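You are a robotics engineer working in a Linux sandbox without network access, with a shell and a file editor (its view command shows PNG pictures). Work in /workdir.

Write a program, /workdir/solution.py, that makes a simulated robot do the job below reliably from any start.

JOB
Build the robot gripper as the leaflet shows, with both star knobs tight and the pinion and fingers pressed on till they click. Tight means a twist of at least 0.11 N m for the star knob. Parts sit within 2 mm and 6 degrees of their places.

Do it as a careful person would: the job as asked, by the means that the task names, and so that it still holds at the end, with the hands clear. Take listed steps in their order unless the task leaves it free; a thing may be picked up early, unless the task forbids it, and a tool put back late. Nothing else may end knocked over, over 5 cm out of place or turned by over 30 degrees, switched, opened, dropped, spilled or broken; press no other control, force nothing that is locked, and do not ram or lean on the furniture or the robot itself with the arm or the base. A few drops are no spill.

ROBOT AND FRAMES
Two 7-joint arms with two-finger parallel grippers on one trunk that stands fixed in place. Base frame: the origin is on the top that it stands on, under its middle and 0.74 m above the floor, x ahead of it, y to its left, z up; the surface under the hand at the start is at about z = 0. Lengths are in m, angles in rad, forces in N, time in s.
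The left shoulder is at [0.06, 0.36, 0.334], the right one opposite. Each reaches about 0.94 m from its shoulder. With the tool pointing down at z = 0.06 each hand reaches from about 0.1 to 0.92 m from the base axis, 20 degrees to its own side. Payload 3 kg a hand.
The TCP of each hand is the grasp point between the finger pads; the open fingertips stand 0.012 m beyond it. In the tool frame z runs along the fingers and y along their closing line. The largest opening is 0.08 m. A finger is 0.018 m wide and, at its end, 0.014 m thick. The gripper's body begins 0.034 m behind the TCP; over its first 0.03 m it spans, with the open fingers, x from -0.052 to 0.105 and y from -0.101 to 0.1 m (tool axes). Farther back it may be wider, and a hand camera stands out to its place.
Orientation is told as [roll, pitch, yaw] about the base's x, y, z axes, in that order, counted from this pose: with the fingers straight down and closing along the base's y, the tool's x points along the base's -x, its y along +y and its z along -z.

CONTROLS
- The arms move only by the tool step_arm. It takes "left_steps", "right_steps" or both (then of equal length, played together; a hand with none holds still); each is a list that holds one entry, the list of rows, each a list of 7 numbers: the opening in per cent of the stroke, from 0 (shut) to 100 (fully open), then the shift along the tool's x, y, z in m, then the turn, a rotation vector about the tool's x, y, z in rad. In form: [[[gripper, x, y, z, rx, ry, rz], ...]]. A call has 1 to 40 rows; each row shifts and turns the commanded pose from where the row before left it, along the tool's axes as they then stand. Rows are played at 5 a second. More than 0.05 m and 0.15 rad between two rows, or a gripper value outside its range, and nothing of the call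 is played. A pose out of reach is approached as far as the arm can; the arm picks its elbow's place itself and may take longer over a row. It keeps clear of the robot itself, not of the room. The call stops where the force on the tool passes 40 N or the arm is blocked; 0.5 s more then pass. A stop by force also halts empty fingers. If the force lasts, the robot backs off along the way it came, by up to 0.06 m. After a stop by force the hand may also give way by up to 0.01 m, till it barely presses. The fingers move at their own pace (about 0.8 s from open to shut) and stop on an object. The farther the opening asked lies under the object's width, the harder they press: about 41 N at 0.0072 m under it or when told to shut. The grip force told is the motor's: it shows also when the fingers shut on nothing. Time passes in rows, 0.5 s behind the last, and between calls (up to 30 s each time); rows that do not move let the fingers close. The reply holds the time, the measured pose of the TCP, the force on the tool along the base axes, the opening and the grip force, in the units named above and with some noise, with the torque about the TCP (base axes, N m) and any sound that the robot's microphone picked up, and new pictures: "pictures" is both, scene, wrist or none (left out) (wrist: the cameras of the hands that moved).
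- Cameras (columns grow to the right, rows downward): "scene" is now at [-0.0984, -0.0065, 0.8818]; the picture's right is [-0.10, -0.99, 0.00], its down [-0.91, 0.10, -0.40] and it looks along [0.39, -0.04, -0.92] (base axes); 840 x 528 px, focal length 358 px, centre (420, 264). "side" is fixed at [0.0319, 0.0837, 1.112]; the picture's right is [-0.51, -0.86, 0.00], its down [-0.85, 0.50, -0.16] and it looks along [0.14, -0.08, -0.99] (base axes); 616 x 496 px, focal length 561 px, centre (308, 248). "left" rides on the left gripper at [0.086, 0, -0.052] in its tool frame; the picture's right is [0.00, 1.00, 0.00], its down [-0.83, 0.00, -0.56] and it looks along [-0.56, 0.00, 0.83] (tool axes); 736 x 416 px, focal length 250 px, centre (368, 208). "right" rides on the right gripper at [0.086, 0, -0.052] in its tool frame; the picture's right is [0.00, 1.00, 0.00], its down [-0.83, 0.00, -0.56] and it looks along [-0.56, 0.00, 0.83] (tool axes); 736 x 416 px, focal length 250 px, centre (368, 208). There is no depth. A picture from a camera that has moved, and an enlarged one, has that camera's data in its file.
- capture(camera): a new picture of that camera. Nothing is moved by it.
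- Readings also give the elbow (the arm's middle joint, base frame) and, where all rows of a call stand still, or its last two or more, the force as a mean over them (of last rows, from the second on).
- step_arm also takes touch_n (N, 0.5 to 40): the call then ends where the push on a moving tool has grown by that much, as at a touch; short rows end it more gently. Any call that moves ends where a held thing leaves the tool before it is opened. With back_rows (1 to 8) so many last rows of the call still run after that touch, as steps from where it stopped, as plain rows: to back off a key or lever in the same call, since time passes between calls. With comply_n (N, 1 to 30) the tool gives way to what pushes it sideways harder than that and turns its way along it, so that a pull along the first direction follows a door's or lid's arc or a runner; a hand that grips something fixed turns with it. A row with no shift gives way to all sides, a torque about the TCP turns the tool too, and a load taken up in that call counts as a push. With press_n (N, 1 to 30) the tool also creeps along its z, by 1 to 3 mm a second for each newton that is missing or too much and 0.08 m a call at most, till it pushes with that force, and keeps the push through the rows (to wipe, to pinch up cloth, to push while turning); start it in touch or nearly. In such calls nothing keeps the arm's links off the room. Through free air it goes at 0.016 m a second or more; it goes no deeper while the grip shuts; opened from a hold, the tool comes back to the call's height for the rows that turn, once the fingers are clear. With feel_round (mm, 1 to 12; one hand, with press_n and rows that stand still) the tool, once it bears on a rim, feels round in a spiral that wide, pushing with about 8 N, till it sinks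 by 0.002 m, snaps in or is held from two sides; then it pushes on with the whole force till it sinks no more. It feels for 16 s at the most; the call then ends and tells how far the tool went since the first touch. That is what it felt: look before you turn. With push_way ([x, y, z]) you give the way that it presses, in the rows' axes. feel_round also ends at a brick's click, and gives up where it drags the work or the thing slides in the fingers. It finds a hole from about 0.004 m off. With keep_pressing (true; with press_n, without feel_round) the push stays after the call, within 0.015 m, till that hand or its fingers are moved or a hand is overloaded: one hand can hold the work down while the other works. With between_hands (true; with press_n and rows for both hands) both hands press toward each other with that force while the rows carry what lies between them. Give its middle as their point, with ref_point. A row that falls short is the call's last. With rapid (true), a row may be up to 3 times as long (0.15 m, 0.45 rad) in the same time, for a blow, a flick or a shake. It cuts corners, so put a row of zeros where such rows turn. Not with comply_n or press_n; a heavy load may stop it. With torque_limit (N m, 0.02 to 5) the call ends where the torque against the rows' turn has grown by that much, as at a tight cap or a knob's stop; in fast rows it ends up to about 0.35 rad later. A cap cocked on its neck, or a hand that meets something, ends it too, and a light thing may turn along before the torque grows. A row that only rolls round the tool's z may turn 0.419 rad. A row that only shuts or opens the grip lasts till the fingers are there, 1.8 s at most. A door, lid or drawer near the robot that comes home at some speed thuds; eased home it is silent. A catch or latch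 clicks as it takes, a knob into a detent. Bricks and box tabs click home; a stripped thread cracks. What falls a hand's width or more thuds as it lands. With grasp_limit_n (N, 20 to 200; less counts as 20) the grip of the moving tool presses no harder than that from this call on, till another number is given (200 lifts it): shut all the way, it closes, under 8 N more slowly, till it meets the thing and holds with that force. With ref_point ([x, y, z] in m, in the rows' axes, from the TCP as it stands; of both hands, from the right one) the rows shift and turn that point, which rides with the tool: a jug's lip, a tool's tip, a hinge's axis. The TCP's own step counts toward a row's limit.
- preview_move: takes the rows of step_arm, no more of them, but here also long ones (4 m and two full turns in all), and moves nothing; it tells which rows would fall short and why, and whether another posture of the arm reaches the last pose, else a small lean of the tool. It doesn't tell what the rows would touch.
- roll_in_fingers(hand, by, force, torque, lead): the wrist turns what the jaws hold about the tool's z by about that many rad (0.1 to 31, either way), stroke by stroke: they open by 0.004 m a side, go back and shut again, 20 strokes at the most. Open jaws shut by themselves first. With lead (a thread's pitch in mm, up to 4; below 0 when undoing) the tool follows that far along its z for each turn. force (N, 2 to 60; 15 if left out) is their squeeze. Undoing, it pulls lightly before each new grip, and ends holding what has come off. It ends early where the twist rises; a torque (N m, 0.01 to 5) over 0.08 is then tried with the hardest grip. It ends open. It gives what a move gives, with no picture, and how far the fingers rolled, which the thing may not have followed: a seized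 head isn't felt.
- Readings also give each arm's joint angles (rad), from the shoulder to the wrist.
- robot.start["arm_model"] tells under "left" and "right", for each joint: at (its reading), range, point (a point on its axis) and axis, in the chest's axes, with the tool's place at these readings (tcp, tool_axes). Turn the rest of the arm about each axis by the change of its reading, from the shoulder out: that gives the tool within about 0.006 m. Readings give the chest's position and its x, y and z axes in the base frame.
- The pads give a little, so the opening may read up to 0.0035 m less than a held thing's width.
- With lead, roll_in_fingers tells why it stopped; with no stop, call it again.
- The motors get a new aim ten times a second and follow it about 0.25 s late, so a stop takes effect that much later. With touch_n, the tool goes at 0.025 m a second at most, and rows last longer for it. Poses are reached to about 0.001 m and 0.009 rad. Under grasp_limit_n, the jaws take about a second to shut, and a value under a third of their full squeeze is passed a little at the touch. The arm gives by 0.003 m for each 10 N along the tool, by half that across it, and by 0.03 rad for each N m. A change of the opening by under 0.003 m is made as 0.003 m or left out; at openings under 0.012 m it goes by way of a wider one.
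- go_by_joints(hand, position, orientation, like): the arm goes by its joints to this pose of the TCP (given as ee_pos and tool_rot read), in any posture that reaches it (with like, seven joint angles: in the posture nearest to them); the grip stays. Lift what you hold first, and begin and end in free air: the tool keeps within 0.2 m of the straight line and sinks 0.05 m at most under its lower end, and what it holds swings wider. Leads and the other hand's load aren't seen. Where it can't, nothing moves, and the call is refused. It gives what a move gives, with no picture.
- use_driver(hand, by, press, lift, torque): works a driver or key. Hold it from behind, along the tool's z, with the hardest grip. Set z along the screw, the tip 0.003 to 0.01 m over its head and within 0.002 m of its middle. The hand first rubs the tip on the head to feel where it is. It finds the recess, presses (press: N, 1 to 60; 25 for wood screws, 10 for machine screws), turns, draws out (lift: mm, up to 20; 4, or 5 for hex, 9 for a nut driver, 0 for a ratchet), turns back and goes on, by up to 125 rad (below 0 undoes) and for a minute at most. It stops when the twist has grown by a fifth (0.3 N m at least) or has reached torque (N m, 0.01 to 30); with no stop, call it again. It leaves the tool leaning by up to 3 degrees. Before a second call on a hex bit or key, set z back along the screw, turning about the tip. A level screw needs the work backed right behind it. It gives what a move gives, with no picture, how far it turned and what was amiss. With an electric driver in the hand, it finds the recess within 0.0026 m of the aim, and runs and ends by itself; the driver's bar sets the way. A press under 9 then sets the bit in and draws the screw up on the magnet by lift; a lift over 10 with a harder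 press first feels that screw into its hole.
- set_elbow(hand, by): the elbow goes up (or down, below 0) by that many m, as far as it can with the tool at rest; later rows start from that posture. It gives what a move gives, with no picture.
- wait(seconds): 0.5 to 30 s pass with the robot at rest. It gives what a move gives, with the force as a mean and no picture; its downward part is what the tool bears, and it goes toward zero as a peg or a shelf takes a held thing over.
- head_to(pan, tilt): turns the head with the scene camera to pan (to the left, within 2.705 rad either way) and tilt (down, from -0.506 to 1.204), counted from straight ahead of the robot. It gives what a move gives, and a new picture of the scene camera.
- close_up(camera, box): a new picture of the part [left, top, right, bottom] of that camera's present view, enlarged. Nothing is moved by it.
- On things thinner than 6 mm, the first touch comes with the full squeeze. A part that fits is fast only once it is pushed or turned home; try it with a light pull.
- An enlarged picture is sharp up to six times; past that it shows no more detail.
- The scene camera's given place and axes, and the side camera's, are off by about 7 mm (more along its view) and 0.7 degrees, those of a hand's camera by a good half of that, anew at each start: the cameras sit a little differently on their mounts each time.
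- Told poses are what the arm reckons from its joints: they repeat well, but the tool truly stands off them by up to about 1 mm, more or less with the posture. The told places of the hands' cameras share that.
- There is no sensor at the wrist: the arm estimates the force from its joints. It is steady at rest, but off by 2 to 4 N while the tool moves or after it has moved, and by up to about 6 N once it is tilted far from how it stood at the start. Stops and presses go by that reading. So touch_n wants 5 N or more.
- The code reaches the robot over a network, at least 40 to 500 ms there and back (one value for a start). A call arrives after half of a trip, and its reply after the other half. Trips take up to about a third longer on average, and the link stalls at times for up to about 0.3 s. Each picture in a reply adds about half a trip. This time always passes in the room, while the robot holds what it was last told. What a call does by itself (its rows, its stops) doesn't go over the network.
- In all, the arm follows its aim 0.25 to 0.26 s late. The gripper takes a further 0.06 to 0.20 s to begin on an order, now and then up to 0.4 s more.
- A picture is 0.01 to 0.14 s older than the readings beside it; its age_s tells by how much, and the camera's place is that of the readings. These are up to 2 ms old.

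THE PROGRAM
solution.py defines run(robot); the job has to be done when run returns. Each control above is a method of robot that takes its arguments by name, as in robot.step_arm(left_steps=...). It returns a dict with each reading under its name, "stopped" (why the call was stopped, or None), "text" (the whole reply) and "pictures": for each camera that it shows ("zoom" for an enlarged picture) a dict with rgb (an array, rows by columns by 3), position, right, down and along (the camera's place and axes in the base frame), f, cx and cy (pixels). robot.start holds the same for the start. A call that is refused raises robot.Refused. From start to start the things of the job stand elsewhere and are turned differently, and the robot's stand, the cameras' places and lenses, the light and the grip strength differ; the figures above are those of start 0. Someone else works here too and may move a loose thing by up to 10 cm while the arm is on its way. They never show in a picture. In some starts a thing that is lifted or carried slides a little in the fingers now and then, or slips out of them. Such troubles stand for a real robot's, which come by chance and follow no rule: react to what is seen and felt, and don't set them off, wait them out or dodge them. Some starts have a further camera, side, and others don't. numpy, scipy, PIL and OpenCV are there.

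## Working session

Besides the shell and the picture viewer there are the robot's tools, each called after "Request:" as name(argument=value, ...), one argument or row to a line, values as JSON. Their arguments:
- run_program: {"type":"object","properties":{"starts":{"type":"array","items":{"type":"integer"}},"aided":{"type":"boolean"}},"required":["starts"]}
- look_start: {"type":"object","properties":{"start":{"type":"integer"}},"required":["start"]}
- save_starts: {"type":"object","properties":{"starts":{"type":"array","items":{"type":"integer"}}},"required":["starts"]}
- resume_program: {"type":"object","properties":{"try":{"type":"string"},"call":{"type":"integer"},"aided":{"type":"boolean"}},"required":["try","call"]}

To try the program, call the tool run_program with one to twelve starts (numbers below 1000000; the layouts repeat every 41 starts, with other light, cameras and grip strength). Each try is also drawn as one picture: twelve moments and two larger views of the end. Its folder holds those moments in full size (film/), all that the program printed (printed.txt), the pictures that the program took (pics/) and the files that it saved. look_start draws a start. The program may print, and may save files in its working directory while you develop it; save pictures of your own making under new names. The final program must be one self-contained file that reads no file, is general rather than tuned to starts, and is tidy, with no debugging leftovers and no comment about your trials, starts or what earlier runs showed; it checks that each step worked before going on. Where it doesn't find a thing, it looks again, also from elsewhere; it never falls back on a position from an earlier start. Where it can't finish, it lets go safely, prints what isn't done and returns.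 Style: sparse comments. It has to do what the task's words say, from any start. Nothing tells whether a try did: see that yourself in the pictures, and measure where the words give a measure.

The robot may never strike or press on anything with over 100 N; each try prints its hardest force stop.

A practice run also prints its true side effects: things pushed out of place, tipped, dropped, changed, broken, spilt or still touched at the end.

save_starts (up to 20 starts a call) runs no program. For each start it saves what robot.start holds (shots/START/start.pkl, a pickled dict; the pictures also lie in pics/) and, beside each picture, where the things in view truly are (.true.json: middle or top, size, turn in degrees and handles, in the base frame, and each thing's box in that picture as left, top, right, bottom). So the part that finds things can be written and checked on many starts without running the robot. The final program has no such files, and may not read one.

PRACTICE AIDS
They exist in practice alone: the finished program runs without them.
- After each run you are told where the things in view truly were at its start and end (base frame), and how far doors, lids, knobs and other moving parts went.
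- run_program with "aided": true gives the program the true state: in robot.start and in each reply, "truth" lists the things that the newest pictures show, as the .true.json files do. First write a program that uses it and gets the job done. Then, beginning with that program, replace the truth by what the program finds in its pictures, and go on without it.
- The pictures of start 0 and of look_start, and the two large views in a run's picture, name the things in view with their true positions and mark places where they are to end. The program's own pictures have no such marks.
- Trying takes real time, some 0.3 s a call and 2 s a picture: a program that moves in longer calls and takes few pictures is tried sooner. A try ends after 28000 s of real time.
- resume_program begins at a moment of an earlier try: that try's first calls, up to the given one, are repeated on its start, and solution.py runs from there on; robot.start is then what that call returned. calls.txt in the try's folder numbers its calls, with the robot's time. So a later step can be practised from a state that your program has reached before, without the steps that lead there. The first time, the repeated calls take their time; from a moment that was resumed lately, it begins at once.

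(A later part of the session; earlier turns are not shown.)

```bash
cd /workdir; cat src/50_arm.py src/65_scout.py
```

```text
# ---------------------------------------------------------------- driving an arm

CAMERA = pose((0.0864, 0, -0.052), turn((0, -0.597, 0)) @ rz(PI / 2))
GIVE = 0.35 * MM


class Trouble(Exception):
    """A step did not go as it should."""


class Lost(Trouble):
    """A part is not where it should be; it was last near that place."""

    def __init__(self, message, kind, place):
        super().__init__(message)
        self.kind, self.place = kind, place


class Link:
    """The robot and its latest readings."""

    def __init__(self, robot):
        self.robot, self.now, self.clicks = robot, robot.start, 0

    def call(self, control, **arguments):
        try:
            reply = getattr(self.robot, control)(**arguments)
        except self.robot.Refused as refusal:
            note("REFUSED", control, str(refusal))  #DEV
            raise Trouble(f"{control} was refused ({refusal})") from None
        if "left_ee_pos" in reply:
            self.now = reply
        heard = [line for line in reply["text"].splitlines() if line.startswith("heard")]
        self.clicks += any("snap" in line or "click" in line for line in heard)
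        trace(control, arguments, reply)  #DEV
        return reply

    def zoom(self, camera, corner, size):
        return self.call("close_up", camera=camera, box=[*corner.tolist(), *(corner + size).tolist()])["pictures"]["zoom"]


class Arm:
    def __init__(self, link, hand):
        self.link, self.hand = link, hand
        self.opening, self.mount, self.calibrated = self.width, np.zeros(6), False
        self.load, self.hold, self.grip, self.gripped, self.aim = None, None, None, 0.0, self.T
        self.lens = View(link.now["pictures"].get(hand) or link.call("capture", camera=hand)["pictures"][hand])
        self.gaps, self.barred = [], []

    def read(self, name):
        return np.array(self.link.now[f"{self.hand}_{name}"], float)

    @property
    def T(self):
        return pose(self.read("ee_pos"), Rotation.from_euler("xyz", self.read("tool_rot")).as_matrix() @ DOWN)

    @property
    def q(self):
        return SIGN[self.hand] * self.read("joint angles") + ZERO[self.hand]

    @property
    def width(self):
        return float(self.read("grip_width"))

    def mind_load(self, reply):
        if self.load and self.opening == 0 and ("left the tool" in (reply["stopped"] or "") or self.width < self.gripped / 2):
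            kind, self.load = self.load.kind, None
            raise Lost(f"the {kind} slipped out of the {self.hand} hand", kind, self.T[:3, 3] * [1, 1, 0])
        return reply

    def play(self, poses, **options):
        """Plays one row for each of these poses, and keeps track of the commanded pose."""
        for k in range(0, len(poses), 40):
            path = [self.aim] + poses[k:k + 40]
            rows = [[min(self.opening / 0.08, 1) * 100, *offset(a, b).tolist()] for a, b in zip(path, path[1:])]
            reply = self.link.call("step_arm", **{f"{self.hand}_steps": [rows]}, **options)
            short = "out of reach" in reply["text"]
            self.aim = self.T if reply["stopped"] or short else path[-1]
            if short:
                self.barred.append(poses[-1])
            elif "press_n" in options and not reply["stopped"]:
                self.aim = nudge(self.aim, (0, 0, offset(self.aim, self.T)[2] + GIVE * options["press_n"], 0, 0, 0))
            note("   rows", len(rows), "miss", np.round(offset(path[-1], self.T) * 1000, 1), "F", self.read("contact_force"), "w", self.width)  #DEV
            if self.mind_load(reply)["stopped"]:
                break
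        return reply

    def line(self, A, B, pace):
        d = offset(A, B)
        n = max(1, math.ceil(max(dist(d[:3]) / pace, dist(d[3:]) / min(5 * pace, 0.14))))
        return [nudge(A, d * k / n) for k in range(1, n + 1)]

    def glide(self, T, pace=0.025, **options):
        """A straight move, at that pace in m a row."""
        return self.play(self.line(self.aim, T, pace), **options)

    def settle(self, T, pace=0.015, **options):
        """A straight move whose last row is large enough to get past the arm's dead band."""
        near = nudge(lifted(T, 1.5 * MM), (0, 0, 0, 0, 0, 0.012))
        return self.play(self.line(self.aim, near, pace) + [near, T], **options)

    def jaws(self, opening):
        self.opening = opening = min(opening, 0.08)
        for _ in range(4):
            if abs(self.width - opening) < 3 * MM:
                return
            self.play([self.aim] * 2)
        raise Trouble(f"the {self.hand} jaws don't open")

    def shut(self, width):
        """Shuts the jaws, and tells whether they hold something of that width."""
        self.opening, before = 0.0, 1.0
        for _ in range(3):
            self.play([self.aim] * 2)
            if self.width < width + 2.5 * MM or self.width > before - MM:
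                break
            before = self.width
        self.gripped = self.width
        return -3.6 * MM < self.width - width < 2.5 * MM

    def roll(self, angle, pace=0.4, **options):
        """Turns the hand about its own axis, clockwise as seen from behind."""
        angles = np.linspace(0, angle, 2 + int(abs(angle) / pace))[1:]
        if self.play([self.aim @ at(yaw=a) for a in angles], **options)["stopped"]:
            raise Trouble(f"the {self.hand} hand was stopped as it turned")

    def ease(self):
        """Takes the push off after a press."""
        self.glide(nudge(self.aim, (0, 0, offset(self.aim, self.T)[2], 0, 0, 0)))

    def rise(self, height):
        self.aim, goal = self.T, lifted(self.T, height)
        if "out of reach" in self.glide(goal)["text"]:
            for q in nearest(self.hand, goal, self.q):
                self.swing(q)

    def swing(self, q):
        T = chain(self.hand, q)[7]
        try:
            reply = self.link.call("go_by_joints", hand=self.hand, position=T[:3, 3].tolist(),
                                   orientation=Rotation.from_matrix(T[:3, :3] @ DOWN).as_euler("xyz").tolist(),
                                   like=((q - ZERO[self.hand]) * SIGN[self.hand]).tolist())
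        except Trouble:
            note("   by rows", np.round(self.q, 2), np.round(q, 2))  #DEV
            path = [self.aim, *chain(self.hand, np.linspace(self.q, q, 11)[1:])[7]]
            return self.play([S for A, B in zip(path, path[1:]) for S in self.line(A, B, 0.025)])
        self.aim = self.T if reply["stopped"] else T
        note("   swing", self.hand, np.round(q, 2), "miss", np.round(np.abs(self.q - q).max(), 3), np.round(dist(self.T[:3, 3], T[:3, 3]) * 1000, 1), reply["stopped"] or "")  #DEV
        return self.mind_load(reply)

    def follow(self, q):
        """Goes straight by the joints to a posture, and tells whether the arm kept to that way."""
        pieces = math.ceil((np.abs(q - self.q) / [1.0, 1.0, 1.2, 1.2, 1.6, 1.6, 6]).max())
        for step in np.linspace(self.q, q, pieces + 1)[1:]:
            if self.swing(step)["stopped"]:
                raise Trouble(f"the {self.hand} arm was stopped on its way")
            if apart(self.hand, self.q, step) > 0.08:
                return False
        return True

    def screens(self, T):
        """The jaws and what they hold, with the tool at T."""
        jaws = [(JAW, T @ pose(R=rz(a)) @ pose((0, self.width / 2, 0))) for a in (0, PI)]
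        return jaws + ([(self.load.shape, T @ self.hold)] if self.load else [])

    def view(self, picture):
        """The told places of camera and tool disagree by a constant, which is taken out here."""
        self.gaps.append(picture["position"] - (self.T @ CAMERA)[:3, 3])
        view = View(dict(picture, position=picture["position"] - np.median(self.gaps, 0)), self.mount)
        view.tool = view.told @ inv(CAMERA)
        view.screens = self.screens(view.tool)
        return view

    def wide(self):
        return self.view(self.link.call("capture", camera=self.hand)["pictures"][self.hand])

    def look(self, points, margin=0.004):
        """An enlarged picture of these points."""
        lens = self.lens
        lens.told = self.T @ CAMERA
        lens.remount(self.mount)
        uv = np.clip(lens.project(points), 0, lens.size)
        extent = uv.max(0) - uv.min(0) + 2 * margin * lens.scale(np.mean(points, 0))
        size = np.round(lens.size * np.clip((extent / lens.size).max(), 1 / 6, 1)).astype(int)
        corner = np.clip((uv.max(0) + uv.min(0) - size) / 2, 0, lens.size - size).astype(int)
        return self.view(self.link.zoom(self.hand, corner, size))


# ---------------------------------------------------------------- looking for things

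CELLS = np.array(list(itertools.product(np.arange(-0.04, 0.66, 0.02), np.arange(-0.9, 0.62, 0.02), [0.01])))
SURE = 0.33


def overlap(a, b, margin):
    """Whether the middle of one of two things lies in the other, as seen from above."""
    return any(clearance(s.boxes(), t.boxes()[0][0][:3, 3] * [1, 1, 0] + np.linspace(0, 0.02, 5)[:, None] * UP).min() < margin
               for s, t in ((a, b), (b, a)))


class Scout(Rig):
    def __init__(self, robot):
        super().__init__(robot)
        self.tone, self.decoys, self.body = None, [], None

    def head_view(self, pan=0.0):
        return View(self.link.call("head_to", pan=pan, tilt=1.2)["pictures"]["scene"])

    def survey(self):
        """Clears the view, then finds the kit and all that stands around it."""
        self.things, self.bulky, self.clutter = [], [], [Clutter(at(600), (0.44, 2.4, 0.29))]
        for arm in self.arms:
            arm.glide(pose((-0.04, 0, max(0.36 - arm.T[2, 3], 0))) @ arm.T)
        for arm in self.arms:
            self.park(arm)
        views = {"scene": self.head_view(), **{arm.hand: arm.wide() for arm in self.arms}}
        self.tone, self.clutter = table_tone(views["scene"]), []
        masks = {view: colours(view, self.tone) for view in views.values()}
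        seen = [(score, thing, view) for view in masks for score, thing in bulky_things(view, masks[view])]
        for score, thing, view in sorted(seen, key=lambda s: -s[0]):
            if all(dist(thing.T[:2, 3], t.T[:2, 3]) > (0.4 if t.kind == thing.kind else 0.15) for t in self.bulky):
                thing.refit(view, masks[view])
                self.bulky.append(thing)
                note("bulky", thing.kind, view.tool is None, round(score, 2), thing.T[:2, 3], round(math.degrees(heading(thing.T))))  #DEV
        cells = CELLS
        for camera, view in views.items():
            cells = self.scan(camera, view, cells, SHAPES)
        for view in masks:
            self.map_clutter(view, masks[view])

    def map_clutter(self, view, masks):
        known = self.everything()
        for patch, P in islands(view, ~masks["wood"], masks["wood"], 100 * MM ** 2, 0.02, 0.6):
            outline = view.ground(cv2.findNonZero(patch)[:, 0], 0.008)[:, :2]
            middle, size, angle = cv2.minAreaRect(outline.astype(np.float32))
            steep = dist(P[:2], view.eye[:2]) < 1.2 * view.eye[2]
            if steep and max(size) < 0.17 and min(size) > 0.008 and masks["odd"][patch > 0].mean() > 0.3:
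                thing = Clutter(pose((*middle, 0), rz(math.radians(angle))), (*size, min(0.8 * min(size), 0.06)), view)
                if not any(overlap(thing, t, 0.005 if t.source is view else 0.02) for t in known):
                    self.clutter.append(thing)

    def scan(self, camera, view, cells, kinds):
        """Looks closely at those cells of the table that a wide picture shows, and gives back the others."""
        masks = colours(view, self.tone)
        px = float(view.scale(view.ground(view.size / 2)))
        table = masks["wood"].astype(np.uint8)
        for patch, _ in islands(view, ~masks["wood"], masks["wood"], 0, 0.02, 0.5):
            table |= cv2.dilate(patch, disc(2))
        self.record(view, view, [k for k in kinds if SHAPES[k].radius * px > 22])
        uv = view.project(cells)
        facing = unit(view.eye - cells)
        todo = view.shows(uv, 6) & (sample(table, uv) > 0) & (facing[:, 2] > 0.62) & (facing @ view.T[:3, 2] < -0.3)
        done = np.zeros(len(cells), bool)
        size = np.round(view.size * np.clip(0.75 * MM * px, 1 / 6, 0.6)).astype(int)
        corners = np.array(list(itertools.product(*(np.linspace(0, n, 25).astype(int) for n in view.size - size))))
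        rim = np.minimum(0.025 * px, size / 8)
        inside = (np.abs(uv - (corners + size / 2)[:, None]) < size / 2 - rim).all(2)
        while (inside @ (todo & ~done).astype(int)).max() > min(25, len(cells) // 20):
            best = (inside @ (todo & ~done).astype(int)).argmax()
            picture = self.link.zoom(camera, corners[best], size)
            picture = dict(picture, position=view.told[:3, 3])
            self.record(View(picture, offset(view.told, view.T), view.tool, view.screens), view, kinds)
            done |= inside[best] & todo
        return cells[~done]

    def record(self, view, source, kinds):
        masks, work = colours(view, self.tone), [t for t in self.things if t is self.body]
        view.screens = view.screens + [(t.shape, t.T) for t in work]
        for kind in kinds:
            rivals = self.loose(kind)
            shape = self.body.shape if kind == "body" and self.body and len(self.body.members) > 1 else None
            for merit, T in spot(view, masks, kind, shape):
                if kind in ("pinion", "knob") and T[2, 2] < -0.98:
                    T = T @ pose(R=turn((PI, 0, 0)))
                T = grounded(SHAPES[kind], T, RESTS[kind][0][2, 3])
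                thing = Thing(kind, T, merit - 0.15 * (kind == "spacer" and T[2, 2] < 0.9), source)
                twins = [t for t in rivals if dist(t.middle, thing.middle) < 0.02 + thing.shape.radius / 2][:1]
                rivals = [t for t in rivals if t not in twins]
                twins += [t for t in self.things if t.kind != kind and overlap(thing, t, 0.004)]
                refuted = any(k == kind and dist(P, thing.middle) < 0.02 for k, P in self.decoys)
                sight = np.linspace(thing.middle, view.eye, 200)
                refuted |= any(clearance(t.boxes(), sight).min() == 0 for t in self.bulky + work)
                beaten = any(t.merit + 0.15 * (t.kind == kind and t.source is not source) > thing.merit for t in twins)
                if thing.merit > SURE and not refuted and not beaten:
                    note("  seen", kind, round(thing.merit, 2), thing.middle, "up", T[2, :3], round(math.degrees(heading(T))))  #DEV
                    self.things = [t for t in self.things if t not in twins] + [thing]
                    self.clutter = [c for c in self.clutter if not (c.source and overlap(c, thing, 0.005))]

    def loose(self, kind):
        return [t for t in self.things if t.kind == kind]

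    def hover(self, P, height, count):
        """Yields an arm each time that its camera is over P, seeing it from another side."""
        options = [(c + self.effort(a, q) + 2 * (not a.calibrated), a, q, yaw)
                   for a in self.arms for c, q, yaw in self.viewpoints(a, P, height)]
        for _ in range(count):
            if options:
                _, arm, q, yaw = min(options, key=lambda o: o[0])
                options = [o for o in options if abs(wrap(o[3] - yaw)) > 1.8]
                self.engage(arm, q)
                if not arm.load:
                    arm.jaws(0.08)
                yield arm

    def lookouts(self, near):
        """Yields (camera, wide picture, cells to scan) from one place after another, beginning near that place."""
        def around(P):
            return CELLS[np.linalg.norm(CELLS - P, axis=1) < 0.2]

        for arm in self.hover(near, 0.24, 2) if near is not None else ():
            yield arm.hand, arm.wide(), around(near)
        for arm in self.arms:
            self.park(arm)
        for pan in (0.9, -0.9) if near is None else ():
            yield "scene", self.head_view(pan), around(np.zeros(3))
        yield "scene", self.head_view(), CELLS
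        for arm in self.arms:
            yield arm.hand, arm.wide(), CELLS
        places = [(0.12, 0.12), (0.12, -0.12), (0.4, 0.2), (0.4, -0.2), (0.3, -0.6), (0.3, 0.5), (0.1, -0.65)]
        for P in [t.middle * [1, 1, 0] for t in [self.body] if t] + [np.array([*p, 0]) for p in places]:
            for arm in self.hover(P, 0.24, 2):
                yield arm.hand, arm.wide(), around(P)

    def search(self, kind, near=None):
        """Looks about until it sees a part of that kind that it didn't know of."""
        before = len(self.loose(kind))
        say("search", kind, near)  #DEV
        for camera, view, cells in self.lookouts(near):
            self.scan(camera, view, cells, [kind])
            if len(self.loose(kind)) > before:
                return
        raise Trouble(f"no {kind} is to be seen")

    def identify(self, arm, thing):
        """Measures a thing from close by, and gives the picture."""
        view = arm.look(thing.points(), 0.028 if thing.source else 0.012)
        masks, fits = colours(view, self.tone), []
        if thing is not self.body and self.body in self.things:
            view.screens.append((self.body.shape, self.body.T))
        doubtful = arm.calibrated and thing.upright and thing.kind in ("body", "servo") and (thing.source or len(thing.members) == 1)
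        for yaw in (0, PI) if doubtful else (0,):
            T, quality = slide(view, thing.shape, thing.T @ at(yaw=yaw), 0.012 if thing.source else 0.006, thing.spin)
            fits.append((quality * (1.1 if thing.upright else 1), T))
        if max(f[0] for f in fits) < 0.33 or thing is not self.body:
            fits += spot(view, masks, thing.kind, thing.shape if len(thing.members) > 1 else None)
        others = [t.middle for t in self.loose(thing.kind) if t is not thing]
        merit, T = max((f for f in fits if all(dist(put(f[1], thing.shape.middle), P) > 0.015 for P in others)),
                       key=lambda f: f[0], default=(0, T))
        snap("see_" + thing.kind, view, [(thing.shape, T)])  #DEV
        note("identify", thing.kind, arm.hand, [round(f[0], 2) for f in fits], mm(put(T, thing.shape.middle) - thing.middle), "up", T[2, :3], "z", mm(T[2, 3]))  #DEV
        if merit < (0.2 if thing is self.body else 0.27):
            self.things.remove(thing)
            if thing.merit < 0.5:
                self.decoys.append((thing.kind, thing.middle))
            raise Lost(f"the {thing.kind} isn't where it was", thing.kind, thing.middle * [1, 1, 0] if thing.merit > 0.5 else None)
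        self.correct(thing.source, (put(T, thing.shape.middle) - thing.middle) * [1, 1, 0])
        thing.T, thing.merit, thing.source = T, 1.0, None
        self.clutter = [c for c in self.clutter if not (c.source and overlap(c, thing, 0.005))]
        return view

    def correct(self, source, error):
        """What one picture showed is off by about the same amount all over."""
        if source and dist(error) < source.slack:
            source.slack = 0.012
            for thing in self.everything():
                if thing.source is source:
                    thing.T = pose(error) @ thing.T

    def glance(self, arm, clutter=False):
        """Measures the leaflet or carton next to a hand anew and, if asked, maps what else lies there."""
        near = [t for t in self.bulky if clearance(t.boxes(), arm.T[:3, 3] - UP * 0.02) < 0.14]
        if arm.calibrated and (near or clutter):
            view = arm.wide()
            masks = colours(view, self.tone)
            for thing in near:
                thing.refit(view, masks)
            if clutter:
                self.map_clutter(view, masks)

    def calibrate(self, arm):
        """Finds how the hand's camera sits, from four views of the body."""
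        if arm.calibrated:
            return
        body, views = self.body, []
        arm.jaws(0.08)
        sets = list(itertools.combinations(self.viewpoints(arm, body.middle, 0.11), 4))
        if not sets:
            raise Trouble(f"the {arm.hand} hand can't get over the body")
        best = min(sets, key=lambda s: sum(o[0] for o in s) + 2 * abs(sum(np.exp(1j * o[2]) for o in s)))
        for _, q, _ in sorted(best, key=lambda o: o[1][6], reverse=bool(arm.q[6] > 0)):
            self.engage(arm, q)
            views.append(arm.look(body.points(), 0.012) if views else self.identify(arm, body))
        result = hand_eye(views, body.shape, lifted(body.T, -body.T[2, 3]))
        if result is None:
            raise Trouble("the views of the body don't agree")
        (arm.mount, body.T), arm.calibrated = result, True
        self.identify(arm, body)
```

```bash
cd /workdir; cat src/70_handling.py
```

```text
# ---------------------------------------------------------------- taking parts up and setting them down

RISE = 0.07
HOME = np.array([0.33, 0.0, 0.0])
Grip = namedtuple("Grip", "T width cost put rest", defaults=(0.0, np.eye(4), np.eye(4)))
Pick = namedtuple("Pick", "cost arm thing T grip back q")

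# The point, closing line and width for turning a part over or moving it aside.
PINCHES = {"body": [((x, 0, 35), Y, 56) for x in (0, 25, -25)],
           "servo": [((0, 0, 24), Y, 20), ((0, 0, 27), X, 54)],
           "pinion": [((0, 0, 4), rz(PI / 16) @ Y, 26.2)],
           "rack": [((0, 0, 9), X, 72), ((30, 0, 33), Y, 7), ((0, 1.6, 9), Y, 13.4), ((-28, 1.6, 9), Y, 13.4)],
           "spacer": [((0, 0, 13.5), Y, 12)],
           "cover": [((x, 0, 10), Y, 56) for x in (0, 25, -25, 50, -50)],
           "knob": [((0, 0, 8.6), X, 21), ((0, 0, 8.6), Y, 18.4)],
           "finger": [((0, 0, 42), Y, 14), ((0, 0, 42), X, 8), ((0, 19, 8), Z, 16), ((0, 9.2, 8), Y, 34.5)],
           "tip": [((0, 0, 14), X, 14.7), ((0, 0, 14), Y, 20.6)]}
LEANS = list(itertools.product([0] + [s * a for a in (15, *range(25, 66, 5)) for s in (1, -1)], (0, 7, -7, 14, -14, 21, -21), [0]))
FLIPS = list(itertools.product(range(-55, 56, 4), [0], (0, 6, 12)))


def pad_height(T, width):
    """How high the jaws' lowest corner is over the table."""
    return T[2, 3] + 12.3 * MM * T[2, 2] - 9.3 * MM * abs(T[2, 0]) - (width / 2 + 0.02) * abs(T[2, 1])


def palm_height(T):
    return (put(T, PALM_BALLS[:, :3])[:, 2] - PALM_BALLS[:, 3]).min()


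def fouls(shape, G, width):
    """Whether jaws at G would meet a part anywhere but on the faces that they are to hold."""
    jaw = np.array(list(itertools.product(np.linspace(-9, 9, 5), width / 2 + np.array([1.5, 6, 12]), np.linspace(-4, 12, 5))))
    P = put(G, np.vstack([jaw, jaw * [1, -1, 1]]) * MM)
    return any(((P @ hull[:, :3].T + hull[:, 3]).max(1) < MM).any() for _, hull in shape.solids)


def regrips(kind, T):
    """Grips by which a part that lies as in T can be set down the same way up, or more upright."""
    shape, up, found = SHAPES[kind], T[2, :3], []
    bulk = [box(at(), *b) for b in BULK[kind]]
    for (point, axis, width), rest in itertools.product(PINCHES[kind], RESTS[kind][kind == "cover":]):
        goal = rest[2, :3]
        plain = up @ goal > 0.98
        if max(abs(axis @ up), abs(axis @ goal)) > 0.3 or not (plain or goal[2] > up[2] + 0.5) or up @ goal < -0.5:
            continue
        rest = pose(-put(rest, shape.middle) * [1, 1, 0]) @ rest
        for (tilt, roll, short), y in itertools.product(np.radians(LEANS if plain else FLIPS), (axis, -axis)):
            z = -turn(y * tilt) @ unit(up - y * (y @ up))
            square = np.c_[np.cross(y, z), y, z]
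            G = pose(np.array(point) * MM, turn(np.cross(y, up) * roll) @ square)
            leaning = grounded(shape, rest @ pose(R=turn(y * short * np.sign(np.cross(up, goal) @ y))))
            for S in (T, leaning):
                height = min(pad_height(S @ G, width * MM), palm_height(S @ G) - MM if plain else 1)
                G[:3, 3] += unit(S[2, :3] - y * (y @ S[2, :3])) * max(1.5 * MM - height, 0)
            room = min(palm_height(T @ G), palm_height(leaning @ G))
            # Each pad has to meet the part well inside its own edges.
            pads = put(G, [(0, s * (width / 2 - 1) * MM, z * MM) for s in (1, -1) for z in (0, 5, 10)])
            if (room > 2 * MM and (clearance(bulk, put(G, PALM_BALLS[:, :3])) > PALM_BALLS[:, 3] + MM).all()
                    and clearance(bulk, pads).reshape(2, 3).min(1).max() < 3 * MM
                    and not fouls(shape, pose(G[:3, 3], square), width)):
                cost = abs(tilt) * plain + 15 * abs(roll) + 6 * short + max(1 - room / 0.01, 0)
                found.append(Grip(G, width * MM, cost + abs(point[0]) / 100 + abs(axis @ X) * 0.3, leaning, rest))
    return found


def rubs(thing):
    """Grips by which the shut fingertips bear on top of a thing, if it has a broad top."""
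    B, half = thing.boxes()[0]
    top, found = B[:3, 3] + UP * (np.abs(B[2, :3]) @ half), []
    if top[2] > put(thing.T, thing.shape.corners)[:, 2].max() - 3 * MM:
        for yaw, tilt in itertools.product(np.arange(16) * PI / 8, np.radians((0, 20, -20, 30, -30, 40, -40, 50, -50))):
            G = pose(top, rz(yaw) @ turn(Y * tilt) @ DOWN)
            found.append(Grip(inv(thing.T) @ G @ at(9.3 * np.sign(G[2, 0]), 0, -12.3), 0.0, abs(tilt)))
    return found


class Handler(Scout):
    def picks(self, thing, T, choices, enough=8):
        """Some ways to take the thing from the pose T by these (cost, arm, grip), the best first."""
        spins, spaces, options, found = SPINS.get(thing.kind, 1) if abs(T[2, 2]) > 0.98 else 1, {}, [], []
        T = lifted(T, max(-put(T, thing.shape.corners)[:, 2].min(), 0))
        for (cost, arm, grip), spin in itertools.product(choices, range(spins)):
            S = T @ at(yaw=2 * PI * spin / spins)
            G = lifted(S @ grip.T, max(MM - pad_height(S @ grip.T, grip.width), 0))
            spaces.setdefault((arm, grip.width), []).append((cost + grip.cost, S, G, grip))
        for (arm, width), group in spaces.items():
            space = self.space(arm, width + 12 * MM, [thing])
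            rooms = space.tool_room([G for _, _, G, _ in group])
            options += [(cost + tightness(room), arm, space, *rest) for room, (cost, *rest) in zip(rooms, group) if room > MM]
        for _, arm, space, S, G, grip in sorted(options, key=lambda o: o[0])[:40 * enough]:
            if sum(pick.arm is arm for pick in found) < enough:
                for cost, back, q in itertools.islice(self.ways_out(arm, space, thing, S, G), 1):
                    cost += min(c for c, a, g in choices if a is arm and g is grip) + grip.cost + self.effort(arm, q)
                    found.append(Pick(cost, arm, thing, S, grip._replace(T=inv(S) @ G), back, q))
        return sorted(found, key=lambda p: p.cost)

    def ways_out(self, arm, space, thing, T, G):
        """Yields (cost, way, posture) for straight ways up from a grip, from whose end the thing is in view."""
        if not len(postures(arm.hand, G)):
            return
        load = filling(thing.boxes(T))
        for slant in (0, 0.6, -0.6, 1.05, -1.05):
            back = turn(G[:3, 1] * slant) @ UP * (RISE + 0.025 * abs(slant))
            x, y, z = put(inv(pose(back) @ G @ CAMERA), put(T, thing.shape.middle))
            if abs(x) < z and abs(y) < 0.65 * z and space.gap(carried(pose(back), load)) > 0:
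                lane = space.lane(G, back)
                if lane:
                    yield lane[0] + abs(slant), back, lane[1]

    def crowding(self, thing, places):
        """What it costs to have the thing at these (x, y, heading), among the other things."""
        long = thing.kind in ("body", "cover")
        ways = np.c_[np.cos(places[:, 2]), np.sin(places[:, 2]), 0 * places[:, 2]]
        spine = (places * [1, 1, 0] + UP * 0.01)[:, None] + ways[:, None] * np.linspace(-0.05, 0.05, 5)[:, None] * long
        cost = np.zeros(len(places))
        for other in self.everything([thing]):
            gap = clearance(other.boxes(), spine).min(1) - (0.032 if long else thing.shape.radius)
            reach = 0.11 if other.kind in ("body", "finger", "leaflet", "carton") else 0.06
            cost += np.where(gap > 0.012, 2 * np.maximum(1 - gap / reach, 0) ** 2, np.inf)
        return cost

    def free_places(self, thing):
        """(cost, frame) for some free places on the table."""
        places = np.array(list(itertools.product(np.arange(0.2, 0.47, 0.02), np.arange(-0.4, 0.41, 0.02),
                                                 np.arange(12) * PI / 6)))
        away = np.linalg.norm(places[:, :2] - HOME[:2], axis=1)
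        if thing.kind == "body":
            cost = 60 * away ** 2 + 0.6 * np.cos(places[:, 2]) ** 2
        else:
            cost = 4 * away ** 2 + np.linalg.norm(places[:, :2] - thing.middle[:2], axis=1)
        cost += self.crowding(thing, places)
        found = []
        while len(found) < 72 and cost.min() < np.inf:
            x, y, yaw = places[cost.argmin()]
            found.append((cost.min(), pose((x, y, 0), rz(yaw))))
            cost[(np.abs(places - (x, y, yaw)) < (0.07, 0.07, 0.1)).all(1)] = np.inf
        return found

    def berths(self, arm, thing, grip, places):
        """(cost, frame, posture) for those places at which a thing in that grip can be set down."""
        space = self.space(arm, grip.width + 12 * MM, [thing])
        lanes = [(cost, F, space.lane(self.landing(F, grip, grip.T), UP * RISE)) for cost, F in places]
        return [(cost + lane[0], F, lane[1]) for cost, F, lane in lanes if lane]

    @staticmethod
    def landing(frame, grip, G):
        T = frame @ grip.put @ G
        return lifted(T, max(MM - pad_height(T, grip.width), 0))

    def plan_shift(self, thing, prospect):
        """The best (pick, frame, posture) to move a thing to a pose whose prospect is not None."""
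        grips, places, options, plans, prospects = regrips(thing.kind, thing.T), self.free_places(thing), [], [], {}
        for arm, rises in itertools.product(self.arms, (True, False)):
            choices = [(5 * (not arm.calibrated), arm, grip) for grip in grips
                       if (grip.rest[2, 2] > thing.T[2, 2] + 0.3) == rises]
            for pick in self.picks(thing, thing.T, choices)[:4 if rises else 2]:
                options += [(pick.cost + cost + 0.12 * dist(pick.q, q) + 3 * (1 - pick.grip.rest[2, 2]), pick, F, q)
                            for cost, F, q in self.berths(arm, thing, pick.grip, places)]
        for cost, pick, F, q in sorted(options, key=lambda o: o[0]):
            key = (F @ pick.grip.rest).tobytes()
            if key not in prospects:
                prospects[key] = prospect(F @ pick.grip.rest)
            if prospects[key] is not None:
                plans.append((cost + prospects[key], pick, F, q))
            if len(plans) > 4 or len(prospects) > 40:
                break
        note("  shift", thing.kind, len(grips), len(options), len(prospects), [round(p[0], 1) for p in plans])  #DEV
        return min(plans, key=lambda p: p[0])[1:] if plans else None

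    def shift(self, thing, prospect):
        """Turns or moves a thing, and tells whether it found a way to try."""
        plan = self.plan_shift(thing, prospect)
        if plan and self.take(plan[0]):
            self.put_down(plan[0].arm, plan[0].grip, *plan[1:])
        return bool(plan)

    def approach(self, pick):
        """Goes over a thing, and gives the pick as it is from close by, with the picture; None if it doesn't suit."""
        arm, thing = pick.arm, pick.thing
        self.calibrate(arm)
        arm.jaws(pick.grip.width + 12 * MM)
        self.engage(arm, pick.q)
        steep = self.identify(arm, thing)
        self.glance(arm)
        for again in self.picks(thing, thing.T, [(0, arm, pick.grip)], 16) if thing.T[2, :3] @ pick.T[2, :3] > 0.98 else ():
            way = offset(arm.T, pose(again.back) @ again.T @ again.grip.T)
            if dist(way[:3]) < 0.04 and dist(way[3:]) < 0.6 and apart(arm.hand, again.q, arm.q) < 0.2:
                thing.T = again.T
                return again, steep
        return None

    @staticmethod
    def descend(pick, goal):
        arm, top = pick.arm, pose(0.85 * pick.back) @ goal
        arm.play(arm.line(arm.aim, top, 0.02) + arm.line(top, goal, 0.005), touch_n=12)
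        if dist(arm.T[:3, 3], goal[:3, 3]) > 3 * MM:
            arm.barred.append(pick.T @ pick.grip.T)
            raise Trouble(f"something is in the way next to the {pick.thing.kind}")

    def take(self, pick):
        close = self.approach(pick)
        if close:
            self.grasp(*close)
        return bool(close)

    def plan_drag(self, thing, prospect):
        """The best (pick, way) to draw a thing over the table to a pose whose prospect is not None."""
        picks = self.picks(thing, thing.T, [(0, arm, grip) for grip in rubs(thing) for arm in self.arms])[:4]
        for length in (0.008, 0.014, 0.022, 0.035, 0.05, 0.07) if picks else ():
            ways = [rz(a) @ X * length for a in np.arange(12) * PI / 6]
            costs = [(prospect(pose(way) @ thing.T), way * (1 + 0.004 / length)) for way in ways]
            for _, way in sorted((c for c in costs if c[0] is not None), key=lambda c: c[0]):
                for pick in picks:
                    if self.space(pick.arm, 0.0, [thing]).lane(pick.T @ pick.grip.T, way):
                        return pick, way
        return None

    def drag(self, thing, prospect):
        """Draws a thing out of a corner with the fingertips, and tells whether it found a way to try."""
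        plan = self.plan_drag(thing, prospect)
        close = plan and self.approach(plan[0])
        if close:
            pick, way, arm = close[0], plan[1], plan[0].arm
            arm.shut(0.0)
            self.descend(pick, lifted(pick.T @ pick.grip.T, 5 * MM))
            arm.glide(lifted(arm.aim, -9 * MM), 0.001, touch_n=6)
            arm.play([lifted(arm.aim, -1.5 * MM)] + arm.line(arm.aim, pose(way - UP * 1.5 * MM) @ arm.aim, 0.003))
            thing.T = pose(way) @ thing.T
            arm.rise(RISE)
            arm.jaws(0.04)
            self.identify(arm, thing)
        return bool(plan)

    def grasp(self, pick, steep):
        arm, thing, grip = pick.arm, pick.thing, pick.grip
        self.descend(pick, thing.T @ grip.T)
        low = arm.look(thing.points(), 0.004)
        thing.T, _ = triangulate(steep, low, thing.shape, thing.T, thing.spin)
        snap("low_" + thing.kind, low, [(thing.shape, thing.T)])  #DEV
        aside = ((thing.T @ grip.T)[:3, 3] - arm.T[:3, 3]) * [1, 1, 0]
        if dist(aside) > 1.5 * MM:
            arm.glide(pose(aside) @ arm.aim, 0.005)
        if not arm.shut(grip.width):
            raise Trouble(f"the jaws didn't get hold of the {thing.kind}")
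        view = arm.look(thing.points(), 0.004)
        T, quality = slide(view, thing.shape, thing.T, 0.0025, thing.spin, sink=0)
        snap("shut_" + thing.kind, view, [(thing.shape, T)])  #DEV
        note("  shut", thing.kind, arm.width, round(quality, 2), mm(offset(thing.T, T)), "hold", mm(offset(inv(grip.T), inv(view.tool) @ T)))  #DEV
        if thing.kind == "cover" and T[2, 3] > 6 * MM:
            self.clutter.append(Clutter(lifted(T, -T[2, 3]), (0.072, 0.072, 0.012)))
        self.things.remove(thing)
        arm.load, arm.hold, arm.grip = thing, inv(view.tool) @ (T if quality > 0.15 else thing.T), grip
        arm.glide(pose(pick.back) @ arm.aim)

    def has_slid(self, arm):
        """Whether a picture shows the held part elsewhere in the jaws than it was."""
        shape = merged([(arm.load.shape, arm.hold)])
        view = arm.look(arm.load.points(arm.T @ arm.hold), 0.006)
        view.screens.pop()
        _, still = refine([view], shape, view.tool, np.full(6, 1e-6))
        T, moved = locate(view, shape, view.tool, (0.003, 0, 0.006, 0, 0.12, 0), (0.003, 0.0005, 0.006, 0.003, 0.12, 0.01))
        before, after = (view.project(put(S, shape.P)) for S in (view.tool, T))
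        slip = np.linalg.norm(after - before, axis=1).mean() / view.scale(put(T, shape.middle))
        snap("held_" + arm.load.kind, view, [(shape, T)])  #DEV
        note("  held", arm.load.kind, round(still, 2), round(moved, 2), mm(slip), mm(offset(view.tool, T)), "w", arm.width)  #DEV
        return moved > still + 0.05 and slip > 0.6 * MM or moved > still + 0.2 and dist(T[:3, 3], view.tool[:3, 3]) > 1.2 * MM

    def let_go(self, arm, spare):
        width, arm.load, arm.aim = arm.grip.width, None, arm.T
        arm.jaws(width + spare)

    def put_down(self, arm, grip, frame, q):
        thing = arm.load
        self.engage(arm, q)
        goal = self.landing(frame, grip, inv(arm.hold))
        top, near = lifted(goal, RISE - 0.01), lifted(goal, 8 * MM)
        arm.play(arm.line(arm.aim, top, 0.02) + arm.line(top, near, 0.005), touch_n=10)
        arm.glide(lifted(goal, -2 * MM), 0.001, touch_n=6)
        note("  put", thing.kind, mm(offset(goal, arm.T)), "height", mm(arm.T[2, 3] - goal[2, 3]), arm.read("contact_force"))  #DEV
        if arm.T[2, 3] - goal[2, 3] > 0.012:
            self.clutter.append(Clutter(frame, (0.04, 0.04, 0.03)))
            raise Trouble(f"something is in the way under the {thing.kind}")
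        thing.T = frame @ grip.rest
        self.things.append(thing)
        self.let_go(arm, 12 * MM)
        arm.rise(RISE)

    def berth(self, arm):
        """A free place for what an arm holds, and the posture over it."""
        arm.load.T = arm.T @ arm.hold
        berths = self.berths(arm, arm.load, arm.grip, self.free_places(arm.load))
        if not berths:
            raise Trouble(f"there is no free place for the {arm.load.kind}")
        return min(berths, key=lambda b: b[0] + self.effort(arm, b[2]))[1:]

    def put_aside(self, arm):
        self.put_down(arm, arm.grip, *self.berth(arm))

    def lower(self, arm):
        """Sets what an arm holds on whatever is under it."""
        arm.glide(lifted(arm.T, -arm.T[2, 3]), 0.003, touch_n=8)
        self.let_go(arm, 12 * MM)
        arm.rise(RISE)

    def fallen(self, kind):
        """The outlines of what may be a part that lies on or against the body, each at its height."""
        body, sights, found = self.body, [], []
        for arm in self.hover(body.middle, 0.16, 2):
            view = arm.look(body.points(), 0.04)
            T, quality = slide(view, body.shape, body.T, 0.006, body.spin)
            body.T = T if quality > 0.15 else body.T
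            known = [(SHAPES[k], t.T @ S) for t in self.things for k, S in t.members if k == kind]
            sights.append([(view, uv) for uv in strays(view, colours(view, self.tone), kind, known) if quality > 0.15])
            keep_sight(self, kind, view, quality, sights[-1])  #DEV
        heights = np.arange(0.004, 0.11, MM)[:, None]
        for (a, here), (b, there) in itertools.product(*sights) if len(sights) == 2 else ():
            gaps = np.linalg.norm(a.ground(here.mean(0), heights) - b.ground(there.mean(0), heights), axis=1)
            z = heights[gaps.argmin(), 0]
            outline = np.vstack([a.ground(here, z), b.ground(there, z)])
            note("  stray", len(here), len(there), "gap", mm(gaps.min()), mm(put(inv(body.T), outline.mean(0))))  #DEV
            if gaps.min() < 0.008 and clearance(body.boxes(), outline).min() < 0.008:
                found.append(outline)
        return found

    def pinches(self, outline):
        """Yields (cost, arm, pose, width, posture) for upright grips across an outline that hold nothing else."""
        for arm, yaw, height in itertools.product(self.arms, np.arange(24) * PI / 12, (0, 0.004, 0.008)):
            T = pose(outline.mean(0) + UP * height, rz(yaw) @ DOWN)
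            x, y, _ = put(inv(T), outline).T
            low, high = np.percentile(y[np.abs(x) < max(0.009, 2 * np.abs(x).min())], (3, 97))
            T, width = T @ pose((0, (low + high) / 2, 0)), high - low
            if width < 0.07 and self.space(arm, width / 2).tool_room(T) > 0:
                lane = self.space(arm, width + 14 * MM).lane(T, UP * RISE)
                if lane:
                    yield 0.3 * lane[0] + 150 * (width + height) - math.log(len(outline)), arm, T, width, lane[1]

    def take_off(self, kind):
        """Takes a part that has fallen on the body to a free place, and gives that place, or None."""
        options = [pinch for outline in self.fallen(kind) for pinch in self.pinches(outline)]
        if not options:
            return None
        _, arm, T, width, q = min(options, key=lambda o: o[0])
        arm.barred.append(T)
        arm.jaws(width + 14 * MM)
        self.engage(arm, q)
        arm.glide(T, 0.004, touch_n=8)
        arm.shut(width)
        say("take off", kind, mm(put(inv(self.body.T), T[:3, 3])), mm(width), "got", arm.width, "miss", mm(offset(T, arm.T)[:3]))  #DEV
        if arm.width < 3 * MM:
            arm.rise(RISE)
            return None
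        arm.load, arm.hold, arm.grip = Thing(kind, T), pose(-SHAPES[kind].middle), Grip(pose(UP * 0.02, DOWN), arm.width)
        arm.rise(RISE)
        frame, q = self.berth(arm)
        self.engage(arm, q)
        self.lower(arm)
        return frame[:3, 3]

    def seek(self, kind, near=None):
        """Finds a part that has gone astray, beginning with the body if it may have fallen on that."""
        place = self.take_off(kind) if kind != "spacer" and (near is None or dist(near, self.body.middle) < 0.22) else None
        self.search(kind, near if place is None else place)
```

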